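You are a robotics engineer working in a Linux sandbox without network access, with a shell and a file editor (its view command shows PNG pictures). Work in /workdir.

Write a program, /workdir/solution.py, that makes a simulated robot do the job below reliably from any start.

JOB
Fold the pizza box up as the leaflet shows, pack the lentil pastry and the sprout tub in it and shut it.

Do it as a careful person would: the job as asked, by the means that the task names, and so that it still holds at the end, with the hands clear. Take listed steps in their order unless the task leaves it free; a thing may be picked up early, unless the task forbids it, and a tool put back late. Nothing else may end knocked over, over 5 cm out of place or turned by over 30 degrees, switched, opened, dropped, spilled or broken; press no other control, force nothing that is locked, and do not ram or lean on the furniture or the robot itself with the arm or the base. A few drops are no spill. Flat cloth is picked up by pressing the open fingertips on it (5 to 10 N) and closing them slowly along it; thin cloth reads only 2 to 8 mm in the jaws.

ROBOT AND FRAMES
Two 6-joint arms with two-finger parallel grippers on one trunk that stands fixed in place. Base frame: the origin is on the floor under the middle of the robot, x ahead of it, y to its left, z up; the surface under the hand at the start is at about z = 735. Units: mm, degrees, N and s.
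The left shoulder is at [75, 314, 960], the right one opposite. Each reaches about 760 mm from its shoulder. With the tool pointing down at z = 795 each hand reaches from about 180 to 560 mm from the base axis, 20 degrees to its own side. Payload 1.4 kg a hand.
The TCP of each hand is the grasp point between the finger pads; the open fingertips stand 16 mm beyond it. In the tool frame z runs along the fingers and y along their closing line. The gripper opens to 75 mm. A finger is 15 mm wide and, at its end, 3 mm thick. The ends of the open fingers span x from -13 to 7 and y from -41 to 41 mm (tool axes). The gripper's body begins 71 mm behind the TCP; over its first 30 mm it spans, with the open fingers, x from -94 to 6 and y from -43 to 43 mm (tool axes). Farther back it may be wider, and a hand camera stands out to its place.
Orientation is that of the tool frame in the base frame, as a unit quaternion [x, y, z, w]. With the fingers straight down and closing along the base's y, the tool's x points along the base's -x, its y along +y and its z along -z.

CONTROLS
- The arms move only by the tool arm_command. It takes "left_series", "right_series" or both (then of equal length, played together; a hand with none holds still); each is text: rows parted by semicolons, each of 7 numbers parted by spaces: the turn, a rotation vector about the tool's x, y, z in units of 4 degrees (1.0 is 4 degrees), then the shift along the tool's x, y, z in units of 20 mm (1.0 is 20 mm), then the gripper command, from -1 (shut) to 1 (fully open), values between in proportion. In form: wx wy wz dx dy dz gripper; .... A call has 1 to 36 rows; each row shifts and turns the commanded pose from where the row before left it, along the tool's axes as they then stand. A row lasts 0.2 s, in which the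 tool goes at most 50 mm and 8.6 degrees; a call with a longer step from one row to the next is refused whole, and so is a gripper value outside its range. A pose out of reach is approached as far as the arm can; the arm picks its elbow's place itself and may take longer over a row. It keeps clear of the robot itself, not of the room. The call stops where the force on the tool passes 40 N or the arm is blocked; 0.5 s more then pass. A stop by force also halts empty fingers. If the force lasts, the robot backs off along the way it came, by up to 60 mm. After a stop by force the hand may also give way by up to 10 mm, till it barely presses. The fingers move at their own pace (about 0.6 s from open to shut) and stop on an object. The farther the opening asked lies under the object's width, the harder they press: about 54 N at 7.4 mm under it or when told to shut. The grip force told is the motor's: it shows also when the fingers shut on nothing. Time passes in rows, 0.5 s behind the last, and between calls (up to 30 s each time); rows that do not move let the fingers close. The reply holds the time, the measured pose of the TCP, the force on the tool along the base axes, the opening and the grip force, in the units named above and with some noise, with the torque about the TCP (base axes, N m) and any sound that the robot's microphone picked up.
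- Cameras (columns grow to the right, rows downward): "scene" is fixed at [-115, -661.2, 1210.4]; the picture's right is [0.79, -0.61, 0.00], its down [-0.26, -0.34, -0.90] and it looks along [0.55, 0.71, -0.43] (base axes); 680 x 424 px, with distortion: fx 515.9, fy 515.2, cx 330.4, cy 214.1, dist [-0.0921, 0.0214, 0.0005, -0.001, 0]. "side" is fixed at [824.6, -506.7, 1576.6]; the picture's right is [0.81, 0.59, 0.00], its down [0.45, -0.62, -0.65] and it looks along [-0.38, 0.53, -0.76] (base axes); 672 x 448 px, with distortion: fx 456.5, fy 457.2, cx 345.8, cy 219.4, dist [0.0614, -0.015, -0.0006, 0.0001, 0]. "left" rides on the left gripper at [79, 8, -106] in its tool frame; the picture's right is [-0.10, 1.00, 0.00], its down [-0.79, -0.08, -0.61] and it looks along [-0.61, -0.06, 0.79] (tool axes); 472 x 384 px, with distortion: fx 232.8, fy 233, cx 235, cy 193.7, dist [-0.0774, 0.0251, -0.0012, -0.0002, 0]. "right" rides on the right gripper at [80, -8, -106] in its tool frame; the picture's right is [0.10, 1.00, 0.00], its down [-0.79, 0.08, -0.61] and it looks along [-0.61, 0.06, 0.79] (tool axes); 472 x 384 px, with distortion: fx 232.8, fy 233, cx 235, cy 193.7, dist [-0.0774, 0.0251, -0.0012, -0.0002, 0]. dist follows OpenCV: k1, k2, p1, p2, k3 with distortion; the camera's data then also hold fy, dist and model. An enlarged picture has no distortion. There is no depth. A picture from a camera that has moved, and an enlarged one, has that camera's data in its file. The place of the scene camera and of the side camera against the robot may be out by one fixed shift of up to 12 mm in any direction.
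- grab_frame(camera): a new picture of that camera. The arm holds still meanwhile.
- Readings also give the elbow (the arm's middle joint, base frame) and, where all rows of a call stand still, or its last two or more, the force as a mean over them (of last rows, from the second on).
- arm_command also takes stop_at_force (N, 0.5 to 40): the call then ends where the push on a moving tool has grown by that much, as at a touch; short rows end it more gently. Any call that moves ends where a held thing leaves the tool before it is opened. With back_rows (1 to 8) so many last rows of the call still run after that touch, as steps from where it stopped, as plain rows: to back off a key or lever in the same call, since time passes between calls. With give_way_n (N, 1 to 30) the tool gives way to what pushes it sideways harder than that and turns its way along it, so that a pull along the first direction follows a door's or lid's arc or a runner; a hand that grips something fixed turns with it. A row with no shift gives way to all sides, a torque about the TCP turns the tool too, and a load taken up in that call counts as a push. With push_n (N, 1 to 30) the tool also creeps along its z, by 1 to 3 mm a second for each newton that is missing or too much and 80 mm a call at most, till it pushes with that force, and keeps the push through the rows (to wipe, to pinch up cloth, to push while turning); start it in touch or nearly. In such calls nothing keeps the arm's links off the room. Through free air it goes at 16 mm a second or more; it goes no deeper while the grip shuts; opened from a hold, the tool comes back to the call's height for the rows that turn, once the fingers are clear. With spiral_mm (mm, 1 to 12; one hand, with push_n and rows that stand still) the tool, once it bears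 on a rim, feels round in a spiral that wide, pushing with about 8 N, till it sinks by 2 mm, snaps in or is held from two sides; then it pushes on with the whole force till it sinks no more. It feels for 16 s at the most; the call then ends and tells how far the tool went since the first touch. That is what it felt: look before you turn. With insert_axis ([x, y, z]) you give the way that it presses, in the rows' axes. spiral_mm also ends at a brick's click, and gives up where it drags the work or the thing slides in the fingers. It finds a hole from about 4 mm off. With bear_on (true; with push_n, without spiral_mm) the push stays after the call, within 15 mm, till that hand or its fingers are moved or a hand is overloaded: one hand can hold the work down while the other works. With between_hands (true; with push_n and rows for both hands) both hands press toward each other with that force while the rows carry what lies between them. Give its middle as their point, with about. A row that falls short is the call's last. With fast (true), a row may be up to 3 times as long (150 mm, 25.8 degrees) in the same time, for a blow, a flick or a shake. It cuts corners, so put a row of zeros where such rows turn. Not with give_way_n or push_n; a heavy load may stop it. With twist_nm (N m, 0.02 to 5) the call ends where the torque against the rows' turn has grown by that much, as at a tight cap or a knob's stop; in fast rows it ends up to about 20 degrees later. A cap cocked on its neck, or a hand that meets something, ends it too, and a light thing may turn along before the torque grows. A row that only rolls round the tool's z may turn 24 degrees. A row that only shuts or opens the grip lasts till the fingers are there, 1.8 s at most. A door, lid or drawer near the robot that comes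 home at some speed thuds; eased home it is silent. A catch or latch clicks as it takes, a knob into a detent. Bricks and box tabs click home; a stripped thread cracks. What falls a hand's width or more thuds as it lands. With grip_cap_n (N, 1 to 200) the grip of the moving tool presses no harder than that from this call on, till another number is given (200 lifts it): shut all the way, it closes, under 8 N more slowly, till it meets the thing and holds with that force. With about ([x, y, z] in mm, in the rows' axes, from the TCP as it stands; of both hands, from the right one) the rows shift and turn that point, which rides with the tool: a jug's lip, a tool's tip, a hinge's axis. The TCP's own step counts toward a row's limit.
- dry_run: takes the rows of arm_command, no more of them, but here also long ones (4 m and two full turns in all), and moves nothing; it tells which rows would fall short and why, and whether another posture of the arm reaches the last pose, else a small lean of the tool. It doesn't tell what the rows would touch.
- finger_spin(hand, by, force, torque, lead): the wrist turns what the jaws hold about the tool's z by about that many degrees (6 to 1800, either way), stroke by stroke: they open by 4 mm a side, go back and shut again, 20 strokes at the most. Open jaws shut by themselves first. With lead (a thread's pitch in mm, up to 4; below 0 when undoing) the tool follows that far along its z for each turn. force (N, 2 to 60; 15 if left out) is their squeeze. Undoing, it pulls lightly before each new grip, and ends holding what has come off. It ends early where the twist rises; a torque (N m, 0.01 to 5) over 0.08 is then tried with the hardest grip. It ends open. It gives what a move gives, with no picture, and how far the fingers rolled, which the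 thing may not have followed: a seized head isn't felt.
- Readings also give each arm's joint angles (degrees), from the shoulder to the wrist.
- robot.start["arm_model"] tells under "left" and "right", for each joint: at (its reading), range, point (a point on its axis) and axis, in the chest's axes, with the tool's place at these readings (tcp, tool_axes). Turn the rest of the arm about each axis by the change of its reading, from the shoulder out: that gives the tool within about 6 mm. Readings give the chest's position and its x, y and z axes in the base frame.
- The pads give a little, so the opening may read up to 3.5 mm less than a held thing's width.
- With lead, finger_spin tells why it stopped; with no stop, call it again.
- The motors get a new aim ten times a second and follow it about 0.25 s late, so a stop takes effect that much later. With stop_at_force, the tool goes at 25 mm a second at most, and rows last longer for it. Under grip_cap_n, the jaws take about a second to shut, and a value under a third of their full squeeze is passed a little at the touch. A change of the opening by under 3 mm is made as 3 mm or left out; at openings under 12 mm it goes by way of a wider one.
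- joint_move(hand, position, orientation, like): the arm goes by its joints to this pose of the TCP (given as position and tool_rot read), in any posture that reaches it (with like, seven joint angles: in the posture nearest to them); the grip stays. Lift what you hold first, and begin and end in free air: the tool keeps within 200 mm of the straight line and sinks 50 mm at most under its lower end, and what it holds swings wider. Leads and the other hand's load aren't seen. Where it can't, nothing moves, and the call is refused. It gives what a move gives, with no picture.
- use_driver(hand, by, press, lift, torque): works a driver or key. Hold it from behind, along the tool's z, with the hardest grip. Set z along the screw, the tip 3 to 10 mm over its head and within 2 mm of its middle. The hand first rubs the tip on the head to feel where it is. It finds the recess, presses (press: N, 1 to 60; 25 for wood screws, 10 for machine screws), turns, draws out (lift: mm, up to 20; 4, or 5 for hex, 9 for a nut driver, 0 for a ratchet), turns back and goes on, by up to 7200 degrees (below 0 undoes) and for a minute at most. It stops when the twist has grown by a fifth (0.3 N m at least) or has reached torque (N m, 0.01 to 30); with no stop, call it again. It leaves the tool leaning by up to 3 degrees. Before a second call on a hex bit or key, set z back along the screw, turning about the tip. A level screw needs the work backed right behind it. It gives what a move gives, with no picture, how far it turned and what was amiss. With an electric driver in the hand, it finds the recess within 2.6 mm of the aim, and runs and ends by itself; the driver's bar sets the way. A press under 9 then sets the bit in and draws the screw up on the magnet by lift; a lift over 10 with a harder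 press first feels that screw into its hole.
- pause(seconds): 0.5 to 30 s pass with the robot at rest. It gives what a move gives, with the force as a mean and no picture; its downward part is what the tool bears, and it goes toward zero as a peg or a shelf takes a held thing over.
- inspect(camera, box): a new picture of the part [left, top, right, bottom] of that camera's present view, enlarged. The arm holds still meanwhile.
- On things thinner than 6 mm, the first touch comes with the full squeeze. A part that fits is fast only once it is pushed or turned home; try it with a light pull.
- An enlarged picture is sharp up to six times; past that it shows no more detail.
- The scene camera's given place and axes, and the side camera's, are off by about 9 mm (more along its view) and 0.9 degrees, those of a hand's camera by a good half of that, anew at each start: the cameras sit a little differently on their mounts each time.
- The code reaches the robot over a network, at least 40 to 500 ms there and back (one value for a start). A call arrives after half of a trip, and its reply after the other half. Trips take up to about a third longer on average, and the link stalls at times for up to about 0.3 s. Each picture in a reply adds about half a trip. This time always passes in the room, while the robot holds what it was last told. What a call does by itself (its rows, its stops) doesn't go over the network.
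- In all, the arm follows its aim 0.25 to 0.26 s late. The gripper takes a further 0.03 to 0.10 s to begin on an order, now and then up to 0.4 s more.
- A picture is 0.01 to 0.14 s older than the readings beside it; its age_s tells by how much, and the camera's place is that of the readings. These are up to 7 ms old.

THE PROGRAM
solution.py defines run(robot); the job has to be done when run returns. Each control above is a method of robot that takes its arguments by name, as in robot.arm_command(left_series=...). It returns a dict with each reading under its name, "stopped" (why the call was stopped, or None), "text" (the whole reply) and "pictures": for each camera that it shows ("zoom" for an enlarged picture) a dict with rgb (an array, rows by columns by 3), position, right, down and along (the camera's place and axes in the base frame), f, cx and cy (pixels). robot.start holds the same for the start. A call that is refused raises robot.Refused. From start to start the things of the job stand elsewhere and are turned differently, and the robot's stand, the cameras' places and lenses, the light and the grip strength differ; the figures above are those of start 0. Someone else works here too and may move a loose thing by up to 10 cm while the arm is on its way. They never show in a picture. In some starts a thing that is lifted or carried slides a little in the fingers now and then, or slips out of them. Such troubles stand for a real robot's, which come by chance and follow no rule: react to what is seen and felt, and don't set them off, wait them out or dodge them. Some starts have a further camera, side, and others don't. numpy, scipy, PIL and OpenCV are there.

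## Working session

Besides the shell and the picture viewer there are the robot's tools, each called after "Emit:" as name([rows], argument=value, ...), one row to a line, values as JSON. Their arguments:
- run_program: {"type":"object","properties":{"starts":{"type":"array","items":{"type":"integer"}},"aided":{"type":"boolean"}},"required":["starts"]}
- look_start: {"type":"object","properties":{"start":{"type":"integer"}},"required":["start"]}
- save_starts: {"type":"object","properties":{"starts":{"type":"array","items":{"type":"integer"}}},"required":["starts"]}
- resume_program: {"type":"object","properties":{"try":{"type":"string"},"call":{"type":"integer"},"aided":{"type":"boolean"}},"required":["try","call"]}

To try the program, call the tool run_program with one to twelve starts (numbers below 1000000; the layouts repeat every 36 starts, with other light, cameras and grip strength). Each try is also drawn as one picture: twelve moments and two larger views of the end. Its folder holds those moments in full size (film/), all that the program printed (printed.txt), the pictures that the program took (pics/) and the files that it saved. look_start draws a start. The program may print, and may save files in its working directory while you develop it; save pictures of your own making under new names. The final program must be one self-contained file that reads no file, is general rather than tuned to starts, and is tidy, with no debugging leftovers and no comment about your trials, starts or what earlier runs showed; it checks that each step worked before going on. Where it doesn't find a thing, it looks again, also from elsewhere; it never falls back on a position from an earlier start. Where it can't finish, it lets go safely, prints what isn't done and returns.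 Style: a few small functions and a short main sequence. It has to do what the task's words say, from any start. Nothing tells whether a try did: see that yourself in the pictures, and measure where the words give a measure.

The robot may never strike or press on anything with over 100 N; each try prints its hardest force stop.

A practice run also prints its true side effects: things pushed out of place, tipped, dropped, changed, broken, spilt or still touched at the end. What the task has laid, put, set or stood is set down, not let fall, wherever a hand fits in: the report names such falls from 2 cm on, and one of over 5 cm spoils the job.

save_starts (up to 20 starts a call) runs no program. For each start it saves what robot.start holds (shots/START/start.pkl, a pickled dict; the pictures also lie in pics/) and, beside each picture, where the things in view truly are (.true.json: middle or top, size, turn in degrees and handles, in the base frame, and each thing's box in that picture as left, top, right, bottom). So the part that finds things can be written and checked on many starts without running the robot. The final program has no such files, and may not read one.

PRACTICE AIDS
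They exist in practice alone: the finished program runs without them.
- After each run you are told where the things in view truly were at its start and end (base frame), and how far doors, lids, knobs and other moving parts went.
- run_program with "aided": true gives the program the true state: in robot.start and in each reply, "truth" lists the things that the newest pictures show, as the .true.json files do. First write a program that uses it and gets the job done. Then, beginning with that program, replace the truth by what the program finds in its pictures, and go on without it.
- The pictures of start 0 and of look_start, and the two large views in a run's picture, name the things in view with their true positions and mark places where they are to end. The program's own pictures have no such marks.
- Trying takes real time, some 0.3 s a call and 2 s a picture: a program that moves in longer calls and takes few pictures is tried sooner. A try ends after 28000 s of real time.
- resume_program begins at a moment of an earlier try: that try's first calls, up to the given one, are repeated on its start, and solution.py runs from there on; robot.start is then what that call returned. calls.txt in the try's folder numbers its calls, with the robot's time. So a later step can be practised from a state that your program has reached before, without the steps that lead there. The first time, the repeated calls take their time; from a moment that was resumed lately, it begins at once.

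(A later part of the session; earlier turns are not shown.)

```bash
cd /workdir && wc -l src/*.py && cat src/l_food.py src/m_main.py
```

```text
  126 src/a_geo.py
   56 src/b_kin.py
  115 src/c_belief.py
  125 src/d_vision.py
  237 src/e_fit.py
  194 src/f_rig.py
   91 src/g_look.py
  134 src/h_fold.py
  236 src/j_tray.py
  151 src/k_lid.py
  166 src/l_food.py
  102 src/m_main.py
 1733 total


# ---------------------------------------------------------------- the food

Food = namedtuple("Food", "name length width height squeeze tint")
PASTRY = Food("lentil pastry", 116, 44, 29, 4, (0.1, 0.4))
TUB = Food("sprout tub", 56, 56, 34, 8, (0.3, 0.5))


def stencil(food, yaw, bands):
    """Weights that add up the first of these bands round the food's outline and take off the others."""
    along, across = np.tensordot(turn(Z, -yaw)[:2, :2], np.mgrid[-80:81:2, -80:81:2], 1)
    out = np.hypot(np.maximum(np.abs(along) - (food.length - food.width) / 2, 0), across) - food.width / 2
    masks = [(out > low) & (out <= high) for low, high in bands]
    return masks[0] / masks[0].sum() - np.mean([mask / mask.sum() for mask in masks[1:]], 0)


def spot_food(rig, food):
    """How clearly, from 0 to 1, the left hand's camera shows the tub's green rim or the orange pastry, and where."""
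    red, green, blue = from_above(rig, food.height * (1 if food is TUB else 0.55))
    orange = np.log(red / blue)
    if food is TUB:
        hue, yaws, bands = np.log(green / np.maximum(red, blue)), [0], ((-5, 0), (3, 12), (-30, -9))
    else:
        hue, yaws, bands = orange, np.arange(-90, 90, 3), ((-30, 0), (2, 16))
    wood = np.median(hue[orange >= np.nanmean(orange)])
    tint = np.nan_to_num(np.interp(hue - wood, food.tint, (0, 1)))
    scores = np.array([cv2.filter2D(tint, -1, stencil(food, yaw, bands)) for yaw in yaws])
    k, i, j = np.unravel_index(scores.argmax(), scores.shape)
    return scores.max(), np.array([*MAP[i, j, :2], yaws[k]])


def find_food(rig, food):
    """Look for a food from where the left hand is, and then all over the table. Returns its (x, y, yaw)."""
    best = spot_food(rig, food)
    for y, x in product((200, 370, 0), (400, 550, 280)):
        if best[0] < 0.58:
            look_at(rig, x, y)
            best = max(best, spot_food(rig, food), key=lambda found: found[0])
    if best[0] < 0.3:
        raise Trouble(f"the {food.name} is not to be seen")
    return best[1]


def wrapped(degrees, period):
    return (degrees + period / 2) % period - period / 2


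def outward(x, y):
    return heading_of((x, y) - arm_base("left")[1][:2])


def gripping(grip, up=0):
    """The left hand's pose on a food at (x, y), rolled from the way in which the arm reaches out, and leant."""
    x, y, roll, lean = grip
    return pose(turn(Z, outward(x, y) + roll) @ leaning("left", 0, lean), (x, y, TABLE + 22 + up))


def food_grips(rig, food, place, goal):
    """The grips on a food that lies at these two (x, y, yaw), leaning alike."""
    def best(lean, x, y, yaw, skews):
        if food is TUB:
            rolls = [(roll, abs(roll) / 30) for roll in range(-90, 91, 30)]
        else:
            rolls = [(wrapped(yaw + flip + skew - outward(x, y), 360), abs(skew) / 5)
                     for flip in (0, 180) for skew in skews]
        rooms = [rig.room("left", [gripping((x, y, roll, lean), up) for up in (0, 65)], 15) for roll, _ in rolls]
        return max((min(8, room) + room / 100 - cost, (x, y, roll, lean)) for room, (roll, cost) in zip(rooms, rolls))

    pairs = [(best(lean, *place, (0, -10, 10, -20, 20)), best(lean, *goal, [0])) for lean in range(-20, 36, 5)]
    first, last = max(pairs, key=lambda pair: min(pair[0][0], pair[1][0]) - abs(pair[0][1][3]) / 10)
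    return np.array(first[1]), np.array(last[1])


def follow_food(rig, food, place, grip, leeway):
    """Look at a food from close by. Returns where it lies, and the grip moved to there."""
    score, nearer = spot_food(rig, food)
    turned = wrapped(nearer[2] - place[2], 180)
    if score < 0.4 or np.hypot(*(nearer - place)[:2]) > leeway or abs(turned) > 15:
        raise Trouble(f"the {food.name} is not where it was")
    return nearer, np.array([*nearer[:2], grip[2] + turned + outward(*grip[:2]) - outward(*nearer[:2]), grip[3]])


def take_food(rig, food, place, grip):
    """Go down over a food, by sight and at last by feel, and shut the fingers softly on it. Returns the grip."""
    rig.travel("left", [gripping(grip, 70)], OPEN)
    for ups in ([55, food.height + 3], [food.height + 3]):
        place, grip = follow_food(rig, food, place, grip, 25)
        rig.go("left", [gripping(grip, up) for up in ups], food.width + 22, step=15)
    rig.busy.add("left")
    rig.move("left", [gripping(grip)], step=3, stop_at_force=6)
    if rig.now["stopped"]:
        follow_food(rig, food, place, grip, 9)
    rig.go("left", [gripping(grip)], step=10)
    rig.move("left", [gripping(grip)] * 9, 0, grip_cap_n=food.squeeze)
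    if abs(rig.width("left") - food.width) > 12:
        raise Trouble(f"the fingers did not get the {food.name}")
    return grip


def move_food(rig, food, place, goal, floor, lift):
    """Carry a food from where it lies to the goal, `floor` above the table, and set it down."""
    first, last = food_grips(rig, food, place, goal)
    first, width = take_food(rig, food, place, first), rig.width("left")
    across = [gripping(grip, lift + floor) for grip in np.linspace(first, last, 5)]
    down = gripping(last, floor + 1)
    try:
        for path, step in ((across[:1], 10), (across[1:], 15), ([down], 6)):
            rig.move("left", path, step=step)
            if rig.width("left") < width - 12:
                raise Trouble(f"the {food.name} slipped out of the fingers")
            rig.go("left", path[-1:], step=step)
    except Trouble:
        here = rig.tool("left")
        if rig.width("left") > width - 12:
            rig.move("left", [shifted(here, Z * (down - here)[2, 3])], step=5, stop_at_force=8)
        raise
    rig.let_go("left")


def clear_way(rig):
    """Move food that lies where the blank has to go farther to the left."""
    start = rig.belief.corners()
    limit = max(start[:, 1].max(), apply(on_table(*near_work(rig)) @ inv(rig.belief.box()), start)[:, 1].max()) + 20
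    for food in sorted((PASTRY, TUB), key=lambda food: -find_food(rig, food)[1]):
        for _ in range(4):
            x, y, yaw = find_food(rig, food)
            if y - food.length / 2 > limit:
                break
            attempt(rig, move_food, food, (x, y, yaw), (min(x, 540), limit + 25 + food.length / 2, 90), 0, 42)
        else:
            raise Trouble(f"the {food.name} is still in the way")


def spine(rig, food, place):
    """Points along the middle of a food that lies at (x, y, yaw), in the box frame."""
    half = (food.length - food.width) / 2
    points = place[:2] + np.linspace(-half, half, 9)[:, None] * way_of(place[2])
    return apply(inv(rig.belief.box()), np.pad(points, ((0, 0), (0, 1))))[:, :2]


def in_tray(rig, food, place):
    return (np.abs(spine(rig, food, place)) + food.width / 2 < (SIDE_X + 6, END_Y + 6)).all()


def free_spot(rig, food):
    """Where in the tray a food goes: the pastry along the near wall, the tub well clear of it."""
    if food is PASTRY:
        return -36, -2
    pastry = spine(rig, PASTRY, find_food(rig, PASTRY))
    return max(product((34, 0, -34), (15, 34, -15, -34)),
               key=lambda spot: min(64, np.linalg.norm(pastry - spot, axis=1).min()))


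def pack(rig, food):
    """Put a food into the tray. One that has slipped into it is taken up again and set in its place."""
    settled = False
    for _ in range(6):
        survey(rig)
        place = find_food(rig, food)
        inside = in_tray(rig, food, place)
        if inside and settled:
            return
        goal = *apply(rig.belief.box(), (*free_spot(rig, food), 0))[:2], rig.belief["box"][2] + 90
        settled = attempt(rig, move_food, food, place, goal, CARD, 62) is not None or inside
    raise Trouble(f"the {food.name} is not in the box")


# ---------------------------------------------------------------- the job

def attempt(rig, action, *details):
    """Do an action and take the hands off, also where it goes wrong. Returns the creases it worked, or None."""
    try:
        return action(rig, *details) or {}
    except (Trouble, rig.robot.Refused) as trouble:
        print(f"{action.__name__}: {trouble}")
        rig.aim = {hand: tool_pose(rig.now, hand) for hand in HANDS}
    finally:
        for hand in HANDS:
            rig.let_go(hand)


def work(rig, wanted, action, *details):
    """Do an action and see what came of it; where it went wrong, any crease may have moved."""
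    survey(rig, attempt(rig, action, *details) or {**rig.belief.loose_angles(), **wanted})


def short_of(rig, wanted):
    return max(angle - rig.belief.angle(name) for name, angle in wanted.items())


def until(rig, wanted, tries, action, *details):
    """Repeat an action till the creases stand at least at the wanted angles."""
    for _ in range(tries):
        if short_of(rig, wanted) <= 0:
            return
        work(rig, wanted, action, *details)
    if short_of(rig, wanted) > 9:
        raise Trouble(f"the {', '.join(wanted)} would not stay folded")


def get_ready(rig):
    find_box(rig)
    calibrate(rig)
    rig.edge = table_edge(rig)
    clear_way(rig)
    bring_blank(rig, near_work(rig))
    calibrate(rig)


def fold_sides(rig):
    for side, name in SIDE.items():
        until(rig, {name: 80}, 20, raise_wall, side)


def fold_all_ears(rig):
    for end in (BACK, FRONT):
        until(rig, {f"{name} {END[end]} ear": EAR_REST[end] - 10 for name in SIDE.values()}, 3, fold_ears, end)


def fold_front(rig):
    until(rig, {"front": 28}, 5, raise_front)
    until(rig, {"top": 42}, 3, crease_top)
    for _ in range(4):
        work(rig, {"front": 70, "top": 65, "inner": 60}, roll_front)
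        if rig.clicks and rig.belief.angle("front") > 80:
            work(rig, {"front": 90}, seat_tabs)
            if rig.belief.angle("front") > 84:
                while rig.belief.loose:
                    rig.belief.expect(rig.belief.loose.pop(), 90, 1)
                return
        survey(rig, rig.belief.loose_angles())
    raise Trouble("the tabs would not click home")


def fold_lid(rig):
    until(rig, {"back": 20}, 4, raise_lid)
    for side, name in SIDE.items():
        until(rig, {name + " wing": 86}, 3, fold_wing, side)
    until(rig, {"flap": 48}, 3, fold_flap)


def pack_food(rig):
    for food in (PASTRY, TUB):
        pack(rig, food)


def shut_box(rig):
    for _ in range(4):
        if lid_slope(rig) > 4:
            until(rig, {"flap": 48}, 3, fold_flap)
            work(rig, SHUT, shut)
    if lid_slope(rig) > 4 or short_of(rig, {name + " wing": 45 for name in SIDE.values()}) > 0:
        raise Trouble("the lid would not stay shut with its wings inside")


STEPS = [("bring the blank within reach", get_ready), ("fold the side walls up", fold_sides),
         ("fold the ears in", fold_all_ears), ("fold the front wall up and over", fold_front),
         ("fold the lid, its wings and its flap", fold_lid), ("pack the food", pack_food), ("shut the box", shut_box)]


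def run(robot):
    rig = Rig(robot)
    for done, (_, step) in enumerate(STEPS):
        if all(attempt(rig, step) is None for _ in range(2)):
            print("Stopped. Not done: " + "; ".join(text for text, _ in STEPS[done:]) + ".")
            return
    print("The box is folded, packed and shut.")
```

```bash
cd /workdir && cat src/k_lid.py src/f_rig.py
```

```text
# ---------------------------------------------------------------- the lid

SHUT = {"back": 88, "lid": 92, "flap": 88, "near wing": 90, "far wing": 90}


def flap_grasp(rig, first, top, last, before=lambda grasp: []):
    def merit(choice):
        room = rig.room("right", before(choice[0]) + choice[0].sweep(first, top, last))
        return min(room, 8) + room / 30 - abs(choice[1]) / 10

    return max(((Grasp(rig.belief, "flap", (0, -330), 90 + slant, facing), slant)
                for slant in range(-30, 31, 15) for facing in (1, -1)), key=merit)[0]


def bend(rig, grasp, first, top, last, hold):
    """With the right hand on a panel, take the creases through these angles, hold at the top and let go."""
    rig.move("right", grasp.path(first, top, 18))
    rig.robot.pause(seconds=hold)
    rig.move("right", grasp.path(top, last, 9))
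    rig.play({"right": [(grasp.pose(last), 20), (grasp.pose(last), 28), (grasp.pose(last, 80), 28)]})
    rig.busy.remove("right")


def raise_lid(rig):
    """Tip the box up on its front edge so that the right hand gets at the flap, and stand the back wall up."""
    hold_front(rig, WORK)
    lifted, level = {"back": -4, "lid": -2, "flap": 12}, {"back": 22, "lid": 5, "flap": 5}
    top, last = {"back": 90, "lid": 14, "flap": 8}, {"back": 42, "lid": 8, "flap": 0}
    holder, box = rig.told("left"), rig.belief.box()

    def tipped(T, angle):
        return box @ about((0, END_Y + CARD / 2, 0), turn(X, -angle)) @ inv(box) @ T

    def approach(grasp):
        return [tipped(grasp.pose(lifted, back), 14) for back in (45, 0)]

    grasp = flap_grasp(rig, level, top, last, approach)
    rig.go("left", [tipped(holder, angle) for angle in (5, 10, 14)])
    try:
        rig.travel("right", approach(grasp), 70)
        pinch(rig, "right", rig.told("right"))
    except Trouble:
        rig.let_go("right")
        rig.move("left", [tipped(holder, angle) for angle in (10, 5, 0)])
        raise
    angles, path = np.linspace(12, 0, 7), grasp.path(lifted, level, 7)
    rig.play({"left": [(tipped(holder, angle), 0) for angle in angles],
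              "right": [(tipped(T, angle), 0) for T, angle in zip(path, angles)]})
    bend(rig, grasp, level, top, last, 4)
    rig.belief.shift("flap", -4, 2)
    return {"back": 35, "lid": 1}


def fold_wing(rig, side):
    """Turn the box so that the right hand can follow this wing all the way, and roll the wing well past square."""
    hold_front(rig, {NEAR: (445, 10, -13), FAR: (400, 10, -28)}[side])
    name, angles = SIDE[side] + " wing", rig.belief.angles()
    top = {name: 162, "back": {NEAR: 60, FAR: 85}[side] - angles["lid"]}
    last = {name: sprung_back(162), "back": 45}

    def plan(slant, ahead):
        grasp = Grasp(rig.belief, name, (side * 112, -276), 90 + side * slant, side)
        first = {name: angles[name] + ahead, "back": angles["back"] - 9 * way_of(ahead)[1]}
        return min(rig.room("right", grasp.sweep(first, top, last)), 10) - ahead / 15 - slant / 5, grasp, first

    _, grasp, first = max((plan(*choice) for choice in product((10, 15, 20), range(0, 61, 15))), key=lambda p: p[0])
    rig.travel("right", [grasp.pose(first, 60), grasp.pose(first)], 50)
    pinch(rig, "right", grasp.pose(first))
    bend(rig, grasp, first, top, last, 5)
    return {name: 91, "back": angles["back"]}


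def fold_flap(rig):
    hold_front(rig, WORK)
    top, last = {"flap": 115, "back": 22, "lid": 10}, {"flap": sprung_back(115), "back": 29, "lid": 10}
    grasp = flap_grasp(rig, {}, top, last)
    rig.travel("right", [grasp.pose({}, 60), grasp.pose({})], 50)
    pinch(rig, "right", grasp.pose({}))
    bend(rig, grasp, {}, top, last, 1)
    return {"flap": 62, "back": rig.belief.angle("back")}


def behind(stance, out, up):
    return stance.pose(50, (out, up), -FINGER)


def push_lid_over(rig):
    """Push the lid over with the right fingertips while the left ones keep the box from sliding."""
    back0, lid0 = rig.belief.angle("back"), rig.belief.angle("lid")
    keys = [(0, 0, 155, 42), (50, 10, 150, 45), (70, 12, 140, 50), (90, 14, 110, 55), (90, 28, 80, 55),
            (90, 42, 60, 55), (90, 54, 55, 55), (90, 62, 55, 55), (90, 62, 55, 55)]
    keys = [(max(back, back0), max(lid, lid0), *more) for back, lid, *more in keys]
    keys = [key for key in keys[:-4] if key[1] < 35] + keys[-4:]

    def touching(stance, back, lid, radius, angle, off=0):
        return stance.pose(angle, WALL * way_of(back) + outer_face(back + lid, radius, off), -FINGER)

    def approach(stance):
        return [touching(stance, back0, lid0, *keys[0][2:], 14) @ pose(p=-Z * back) for back in (50, 0)]

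    def poses(stance):
        return approach(stance) + [touching(stance, *key) for key in keys] + [behind(stance, 2, 25)]

    stance = best_stance(rig, "back", "right", poses, (-20, 0, 20), range(-30, 31, 10))
    stop = behind(Stance(rig.belief, "front", "left"), 2, 14)
    rig.travel("left", [stop @ pose(p=-Z * 30), stop], 0)
    rig.busy.add("left")
    rig.travel("right", approach(stance), 0)
    rig.busy.add("right")
    rig.lead("right", [(touching(stance, *key), 0) for key in keys], 2)
    rig.move("left", [stop @ pose(p=-Z * 40)])
    rig.busy.remove("left")
    survey(rig, {"back": 90, "lid": 59})
    return stance


def lid_slope(rig):
    return 180 - rig.belief.angle("back") - rig.belief.angle("lid")


def shut(rig):
    """Lower the lid under one left finger, push the flap in behind the front wall with the other, and press home."""
    if lid_slope(rig) > 30:
        back = push_lid_over(rig)
    else:
        back = best_stance(rig, "back", "right", lambda s: [behind(s, 2, 25)], (-20, 0, 20), range(-30, 31, 10))
        rig.travel("right", [behind(back, 40, 75)], 0)
        rig.busy.add("right")
    front, highest = Stance(rig.belief, "front", "left"), max(lid_slope(rig), 11)

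    def on_lid(slope, ahead, depth=-CARD / 2):
        return (-2 * END_Y, WALL) + (LID + ahead) * way_of(slope) + depth * way_of(slope - 90)

    def jaws(slope, ahead, depth, inner):
        return front.spanning(on_lid(min(slope, highest), ahead, depth), on_lid(min(slope, highest), inner))

    lowering = [front.pose(85, on_lid(slope, -25), -33) for slope in np.linspace(highest + 8, min(17, highest), 4)]
    rig.travel("left", lowering[:1], 66)
    rig.busy.add("left")
    rig.move("left", lowering[1:], step=10)
    rig.move("right", [shifted(rig.told("right"), Z * 15), behind(back, 25, 75), behind(back, 22, 30)], step=15)
    rig.lead("right", [(behind(back, out, 30), 0) for out in (8, 2.5, 1.5)], 1)
    tucking = [(17, 25, 20, -25), (17, 14, 25, -25), (17, 5, 27, -30), (17, -4, 27, -38), (17, -12, 27, -45),
               (17, -14, 27, -47), (14, -14, 27, -47), (11, -12, 26, -47), (9, -8, 21, -47), (7, -5, 16, -46),
               (5, -1, 10, -45), (3, 6, 0, -43), (0, 10, -12, -43), (-1, 10, -12, -43)]
    rig.lead("left", [jaws(*key) for key in tucking], 1)
    rig.robot.pause(seconds=5)
    rig.move("right", [behind(back, 30, 40)])
    return SHUT


# ---------------------------------------------------------------- moving

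TIP = np.array([0, 0, 16.0])
HAND_CORNERS = np.array([(0, -41, 16), (0, 41, 16), (-94, 43, -71), (-94, -43, -71), (6, 43, -71), (6, -43, -71),
                         (100, 0, -106), (-44, 0, -166), (-94, 0, -130)])
TRUNK_X, TRUNK_Z = 140, 865


class Trouble(Exception):
    """The job can't go on."""


def between(A, B, share):
    w = rotvec(B[:3, :3] @ A[:3, :3].T)
    return pose(from_rotvec(w * share) @ A[:3, :3], A[:3, 3] + (B[:3, 3] - A[:3, 3]) * share)


def gap(A, B):
    """How far apart two poses are: mm, degrees."""
    return np.linalg.norm(B[:3, 3] - A[:3, 3]), np.linalg.norm(rotvec(A[:3, :3].T @ B[:3, :3]))


def shifted(T, by):
    return pose(p=by) @ T


def tip_height(T, opening):
    """How far the lowest corner of the fingertips is above the table."""
    return apply(T, [(x, y * (opening / 2 + 3), TIP[2]) for x in (-6, 6) for y in (-1, 1)])[:, 2].min() - TABLE


def leaning(hand, yaw, out, aside=0):
    """Fingers down, then turned, and leant so that they point away from the robot and toward the other arm."""
    return turn(X, arm_base(hand)[0] * aside) @ turn(Y, -out) @ turn(Z, yaw) @ DOWN


def tip_at(R, point):
    return pose(R, point - R @ TIP)


def looking(hand, eye, target):
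    """The tool pose that has the hand's camera at the eye, with the target in the free part of its picture."""
    along = unit(target - eye)
    y = unit(np.cross(X, along))
    R = np.column_stack([np.cross(y, along), y, along]) @ turn(Y, 17)
    return pose(R, eye - R @ MOUNT[hand][:3, 3])


def in_steps(start, path, step):
    """The poses of a path, no more than `step` mm and 7 degrees apart."""
    steps = []
    for A, B in zip([start] + path, path):
        mm, degrees = gap(A, B)
        count = max(1, int(np.ceil(max(mm / step, degrees / 7))))
        steps += [between(A, B, (i + 1) / count) for i in range(count)]
    return steps


class Rig:
    """The robot, with its newest readings and the poses that its hands were last told."""

    def __init__(self, robot):
        self.robot, self.now, self.belief = robot, robot.start, Belief()
        self.aim = {hand: tool_pose(self.now, hand) for hand in HANDS}
        self.opening = {hand: min(OPEN, self.now[hand + "_opening"]) for hand in HANDS}
        self.lenses = {name: View(name, robot.start["pictures"][name]) for name in ("scene", "right", "left")}
        self.busy = set()  # the hands that are at work on something
        self.top = TABLE  # how high the card may stand
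        self.clicks = 0  # how many were heard
        self.edge = None  # how far ahead the table begins

    def tool(self, hand):
        """The hand's true pose in the base frame."""
        return self.belief.tool(hand, tool_pose(self.now, hand))

    def told(self, hand):
        return self.belief.tool(hand, self.aim[hand])

    def force(self, hand):
        return np.array(self.now[hand + "_force"])

    def width(self, hand):
        return self.now[hand + "_opening"]

    def room(self, hand, poses, margin=50):
        """How freely the arm reaches all of these poses, this far from the trunk: below 0 it doesn't."""
        corners = np.concatenate([apply(T, HAND_CORNERS) for T in poses])
        trunk = np.maximum(corners[:, 0] - TRUNK_X, corners[:, 2] - TRUNK_Z).min()
        return min(trunk - margin, *(self.belief.reading(hand, T)[1] for T in poses))

    def row(self, hand, T, opening):
        """The row that leads to this true pose; the hand's aim goes along."""
        read = self.belief.reading(hand, T)[0]
        D, self.aim[hand], self.opening[hand] = inv(self.aim[hand]) @ read, read, np.clip(opening, 0, OPEN)
        numbers = *rotvec(D[:3, :3]) / 4, *D[:3, 3] / 20, 2 * self.opening[hand] / OPEN - 1
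        return " ".join(f"{v:.5f}" for v in numbers)

    def play(self, tracks, step=30, **options):
        """Lead one or both hands through lists of (true pose, opening), till the end or till they are stopped."""
        steps = {}
        for hand, track in tracks.items():
            before = [self.told(hand)] + [T for T, _ in track]
            steps[hand] = [(U, opening) for A, (B, opening) in zip(before, track) for U in in_steps(A, [B], step)]
        count = max(map(len, steps.values()))
        for first in range(0, count, 36):
            series = {hand + "_series": ";".join(self.row(hand, *track[min(i, len(track) - 1)])
                                                 for i in range(first, min(first + 36, count)))
                      for hand, track in steps.items()}
            self.now = self.robot.arm_command(**series, **options)
            self.clicks += self.now["text"].count("click")
            if self.now["stopped"]:
                self.aim.update({hand: tool_pose(self.now, hand) for hand in tracks})
                if "force" in self.now["stopped"] and "stop_at_force" not in options:
                    raise Trouble(f"the {' or the '.join(tracks)} hand met too much resistance")
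                break

    def move(self, hand, path, opening=None, **options):
        opening = self.opening[hand] if opening is None else opening
        self.play({hand: [(T, opening) for T in path]}, **options)

    def lead(self, hand, track, chunk):
        """Follow a track under load: after every few poses, aim past it by as much as the hand fell short."""
        past = np.zeros(3)
        for first in range(0, len(track), chunk):
            part = track[first:first + chunk]
            self.play({hand: [(shifted(T, past), opening) for T, opening in part]}, step=10)
            past = np.clip(past + 0.8 * (part[-1][0] - self.tool(hand))[:3, 3], -20, 20)

    def go(self, hand, path, opening=None, step=30):
        """Move through free air and make sure that the hand arrives."""
        for _ in range(4):
            self.move(hand, path, opening, step=step)
            mm, degrees = gap(self.tool(hand), path[-1])
            if mm < 2.2 and degrees < 1.2:
                return
            path, self.aim[hand] = path[-1:], tool_pose(self.now, hand)
        if mm > 6:
            raise Trouble(f"the {hand} hand did not get where it has to go")

    def raised(self, hand, T, height):
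        """This pose, lifted till both fingertips are at the height, and drawn in as far as the arm needs."""
        T = shifted(T, Z * max(0, height - tip_height(T, OPEN)))
        tip = apply(T, TIP)
        axis = np.cross(unit((tip - arm_base(hand)[1]) * (1, 1, 0)), Z)
        leant = [about(tip, turn(axis, degrees)) @ T for degrees in sorted(range(-30, 61, 3), key=abs)]
        return next((U for U in leant if self.room(hand, [U]) > 6), T)

    def travel(self, hand, path, opening):
        """Rise, swing over by the joints to above the path's first pose, and go down along the path."""
        height = max(110, self.top - TABLE + 45)
        self.move(hand, [self.raised(hand, self.told(hand), height)])
        above = self.raised(hand, path[0], height)
        a, b = (arm_joints(hand, T)[0] for T in (self.told(hand), above))
        count = int(np.abs(b - a).max() / 6) + 1
        swing = [arm_frames(hand, a + (b - a) * i / count)[-1] for i in range(1, count + 1)]
        swing = [shifted(T, Z * max(0, TABLE + height - 10 - apply(T, HAND_CORNERS)[:, 2].min())) for T in swing]
        self.go(hand, swing + [above, path[0]], opening, step=40)
        if path[1:]:
            self.go(hand, path[1:], step=10)

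    def park(self, hand):
        """Wait in front of the shoulder, with the hand's camera on the box."""
        corners = self.belief.corners()
        eye = 290, {"left": 280, "right": -390}[hand], max(TABLE + 330, self.top + 190)
        T = self.raised(hand, looking(hand, np.array(eye), (corners.min(0) + corners.max(0)) / 2), 0)
        if hand not in self.busy and gap(self.told(hand), T)[0] > 20:
            self.travel(hand, [T], OPEN)

    def let_go(self, hand):
        """Open the fingers a little and draw the hand back from its work."""
        for _ in range(2):
            if hand in self.busy:
                T, opening = self.tool(hand), self.opening[hand]
                if opening < self.width(hand) - 1:
                    opening = self.width(hand) + 20
                with suppress(Trouble):
                    self.move(hand, [shifted(T, unit(Z - T[:3, 2]) * mm) for mm in (1, 2, 4, 15, 60)], opening,
                              grip_cap_n=200)
                    self.busy.remove(hand)

    def picture(self, camera, box=None, parked=False):
        if box is None:
            return View(camera, self.robot.grab_frame(camera=camera)["pictures"][camera], parked)
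        return View(camera, self.robot.inspect(camera=camera, box=[int(v) for v in box])["pictures"]["zoom"], parked)

    def close_up(self, camera, points):
        """An enlarged picture of the part of a parked camera's view where these points lie."""
        lens = self.lenses[camera]
        at = self.tool(camera) @ self.belief.mount(camera) if camera in HANDS else self.belief.camera(lens)
        uv = lens.pixels(apply(inv(at), points))
        low = np.clip(uv.min(0) - 20, 0, lens.size - 60)
        return self.picture(camera, (*low, *np.clip(uv.max(0) + 20, low + 60, lens.size)), True)
```

```bash
cd /workdir && cat src/g_look.py src/h_fold.py
```

```text
# ---------------------------------------------------------------- looking

MAP = np.stack(np.meshgrid(np.arange(140.0, 760, 2), np.arange(-300.0, 560, 2), [TABLE], indexing="ij"), -1)[:, :, 0]


def look(rig, corners):
    """Enlarged pictures of these points from every camera that is not at work."""
    rig.top = corners[:, 2].max()
    for hand in HANDS:
        rig.park(hand)
    return [rig.close_up(camera, corners) for camera in rig.lenses if camera not in rig.busy]


def survey(rig, expected=None):
    """See how the box stands; `expected` names the creases that were worked and their likely angles."""
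    expected = expected or {}
    after = copy.deepcopy(rig.belief)
    for name, angle in expected.items():
        after.expect(name, angle, 0)
    corners = np.r_[rig.belief.corners(), after.corners()]
    if refit(rig.belief, look(rig, corners), expected) < 0.5:
        around = np.concatenate([corners + (x, y, 0) for x in (-80, 80) for y in (-80, 80)])
        if refit(rig.belief, look(rig, around), rig.belief.loose_angles()) < 0.35:
            raise Trouble("the box is not to be made out in the pictures")
    rig.top = rig.belief.corners()[:, 2].max()


def find_box(rig):
    """Search the table for the flat blank, with one camera after the other."""
    for camera in rig.lenses:
        if camera in HANDS:
            rig.park(camera)
        view, belief = rig.picture(camera), Belief()
        locate(belief, view, 180, np.arange(-33, 34, 3))
        belief.expect("box", belief["box"], [40, 40, 5])
        if best_fit(belief, [view], FAR_FIT, 6) > 0.6:
            rig.belief = Belief()
            rig.belief.expect("box", belief["box"], [40, 40, 5])
            return
    raise Trouble("the blank is not to be seen")


def calibrate_hand(rig, hand):
    """Learn how the hand and its camera truly sit, from pictures of the blank in three postures."""
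    rig.park(OTHER[hand])
    sign, shoulder = arm_base(hand)
    tips, views = [], []
    for x, y, z, yaw, out, aside in ((-30, 40, 140, 27, 0, 0), (-20, 40, 90, -17, 16, 16), (-30, 30, 110, 73, -11, 16)):
        spot = apply(rig.belief.box(), (x, -sign * y, z))
        spot[:2] -= unit((spot - shoulder)[:2]) * max(0, np.hypot(*(spot - shoulder)[:2]) - 500)
        rig.go(hand, [rig.raised(hand, tip_at(leaning(hand, sign * yaw, out, aside), spot), 0)], OPEN)
        tips.append(rig.picture(hand, (125, 90, 345, 255)))
        views.append(rig.picture(hand))
    if not find_mount(rig.belief, hand, tips):
        raise Trouble(f"the {hand} camera does not show the fingertips")
    return [align(rig.belief, view, 72) for view in views]


def calibrate(rig):
    """Bring both hands and all cameras into agreement about where the blank lies."""
    shares = [share for hand in HANDS for share in calibrate_hand(rig, hand)]
    for view in look(rig, rig.belief.corners()):
        rig.belief.expect(view.parts[-1], 0, PARK if view.name in HANDS else SCENE)
        shares.append(align(rig.belief, view, 36))
    if min(shares) < 0.45:
        raise Trouble("the cameras do not agree on where the blank lies")


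def look_at(rig, x, y):
    """Hold the left hand's camera high over the table, aimed at this spot."""
    eye = np.array([min(x - 110, 330), (y + 280) / 2, max(TABLE + 370, rig.top + 190)])
    rig.travel("left", [rig.raised("left", looking("left", eye, (x, y, TABLE)), 0)], OPEN)


def from_above(rig, height):
    """What the left hand's camera shows, laid on a map this high over the table: red, green and blue, or NaN."""
    view = rig.picture("left")
    spots = apply(inv(rig.belief.camera(view)), MAP + Z * height)
    colours = view.colours(view.pixels(spots))
    return np.where(view.shows(spots) & (colours.max(-1) > 20), colours.transpose(2, 0, 1) + 12, np.nan)


def table_edge(rig):
    """How far ahead of the robot the table's wood begins, to the left of the blank."""
    look_at(rig, 370, 250)
    red, _, blue = from_above(rig, 0)[:, :, np.abs(MAP[0, :, 1] - 280) < 100]
    orange = np.log(red / blue)
    wood = np.nansum(np.sign(orange - np.nanmedian(orange[MAP[:, 0, 0] > 370]) + 0.12), 1)
    return MAP[np.cumsum(wood).argmin(), 0, 0]


# ---------------------------------------------------------------- ways to take hold of the card

FINGER = 3.0  # thickness at the tip


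class Stance:
    """A hand astride a crease. Places are (out, up) from the crease; at angle 90 the fingers point straight down."""

    def __init__(self, belief, name, hand, facing=1, along=0, lean=0):
        self.belief, self.hand, self.facing, self.along, self.lean = belief, hand, facing, along, lean
        parent, point, way, _ = PANELS[name]
        line = np.cross(Z, way)
        crease = pose(np.column_stack([way, line, Z]), np.array([*point, CARD / 2]) + np.abs(line) * along)
        self.crease = panel_poses(belief.angles())[parent] @ crease

    def frame(self):
        return self.belief.box() @ self.crease

    def tip(self, finger):
        """The fingertip that stands this far outward of the hand's middle, in the tool's frame."""
        return TIP + Y * self.facing * finger

    def pose(self, angle, place, finger=0.0):
        R = turn(Y, 90 - angle) @ turn(X, -self.lean) @ np.column_stack([self.facing * Y, self.facing * X, -Z])
        return self.frame() @ pose(R, (place[0], 0, place[1]) - R @ self.tip(finger))

    def holding(self, angle, radius):
        """The pose that holds the panel by its faces, the tips this far from the crease."""
        return self.pose(angle, radius * way_of(angle))

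    def spanning(self, outer, inner):
        """The pose and the opening that have the two fingertips at these places."""
        opening = np.linalg.norm(outer - inner)
        return self.pose(90 + heading_of(outer - inner), outer, opening / 2), opening


def outer_face(angle, radius, off=0):
    """A place on the outside of a panel that stands at this angle."""
    return radius * way_of(angle) + (CARD / 2 + off) * way_of(angle - 90)


def best_stance(rig, name, hand, poses, alongs=(0,), leans=(0,), enough=8):
    """The stance in which the arm has most room for the poses that it has to take."""
    def merit(stance):
        room = rig.room(hand, poses(stance))
        return min(room, enough) + room / 20 - abs(stance.lean) / 10 - abs(stance.along - np.mean(alongs)) / 50

    return max((Stance(rig.belief, name, hand, *choice) for choice in product((1, -1), alongs, leans)), key=merit)


class Grasp:
    """A hold on a panel's faces: the fingertips at a point of the flat blank, pointing along a heading."""

    def __init__(self, belief, name, point, heading, facing):
        self.belief, self.name = belief, name
        z = np.array([*way_of(heading), 0])
        self.flat = tip_at(np.column_stack([np.cross(facing * Z, z), facing * Z, z]), (*point, CARD / 2))

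    def pose(self, angles, back=0):
        """The hand's pose when the named creases stand at these angles, drawn back along the fingers by `back`."""
        panel = panel_poses({**self.belief.angles(), **angles})[self.name]
        return self.belief.box() @ panel @ self.flat @ pose(p=-Z * back)

    def path(self, first, last, count):
        first, last = ({**self.belief.angles(), **angles} for angles in (first, last))
        return [self.pose({name: first[name] + (last[name] - first[name]) * (i + 1) / count for name in first})
                for i in range(count)]

    def sweep(self, first, top, last):
        """Poses of the whole way: in, through these angles, and out."""
        ends = [self.pose(first, 60), self.pose(first), self.pose(last, 80)]
        return ends + self.path(first, top, 4) + self.path(top, last, 4)


def sprung_back(angle):
    """Where a crease comes to rest after it was bent this far."""
    return 0.62 * (angle - 16)


def bear_down(rig, hand, pose_for, force):
    """Press with this force; `pose_for` gives the pose to tell for a force. Returns the force to ask for."""
    asked = 0.6 * force
    for _ in range(3):
        rig.move(hand, [pose_for(asked)], step=6)
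        asked += np.clip(0.8 * (force - rig.force(hand)[2]), -10, 10)
    return asked


def press(rig, hand, spots, force, lean=12, goal=None):
    """Hold the blank down with the shut fingers on one of these spots, which the arm also reaches at the goal."""
    boxes = [rig.belief.box()] + ([] if goal is None else [goal])

    def standing(spot, yaw, out, aside):
        return tip_at(leaning(hand, yaw, out, aside), (*spot, CARD))

    def cost(choice):
        spot, yaw, out, aside = choice
        room = rig.room(hand, [shifted(box @ standing(*choice), Z * z) for box in boxes for z in (-12, 50)])
        over = max(0, rig.edge + 35 - apply(boxes[-1], (*spot, 0))[0])
        return over + max(0, 8 - room) + np.hypot(out, aside - lean) / 8 + abs(yaw) / 60 + spots.index(spot)

    T = boxes[0] @ standing(*min(product(spots, (0, -45, 45), range(0, 33, 8), (lean, lean + 12)), key=cost))
    rig.park(OTHER[hand])
    rig.travel(hand, [shifted(T, Z * 45), shifted(T, Z * 6)], 0)
    rig.busy.add(hand)
    bear_down(rig, hand, lambda asked: bearing(hand, T, TIP, -Z * asked), force)


def is_at(rig, place, within):
    return (np.abs(rig.belief["box"] - place) < within).all()


def hold_front(rig, place):
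    """Pinch the finished front wall with the left hand, and slide the box to a place."""
    T = Stance(rig.belief, "front", "left").pose(90, (-3.4, 18))
    rig.travel("left", [shifted(T, Z * 50), T], 36)
    rig.busy.add("left")
    rig.move("left", [T, T], 0)
    if not 6 < rig.width("left") < 14:
        raise Trouble("the left hand has not got the front wall")
    if not is_at(rig, place, (8, 8, 3)):
        rig.go("left", [on_table(*place) @ inv(rig.belief.box()) @ rig.tool("left")], step=12)
        rig.belief.shift("box", place, [3, 3, 2])
        survey(rig)


def pinch(rig, hand, T):
    """Shut the fingers on a panel."""
    rig.busy.add(hand)
    rig.move(hand, [T] * 3, 0)
    if rig.width(hand) < 0.8:
        raise Trouble(f"the {hand} hand missed the card")
```

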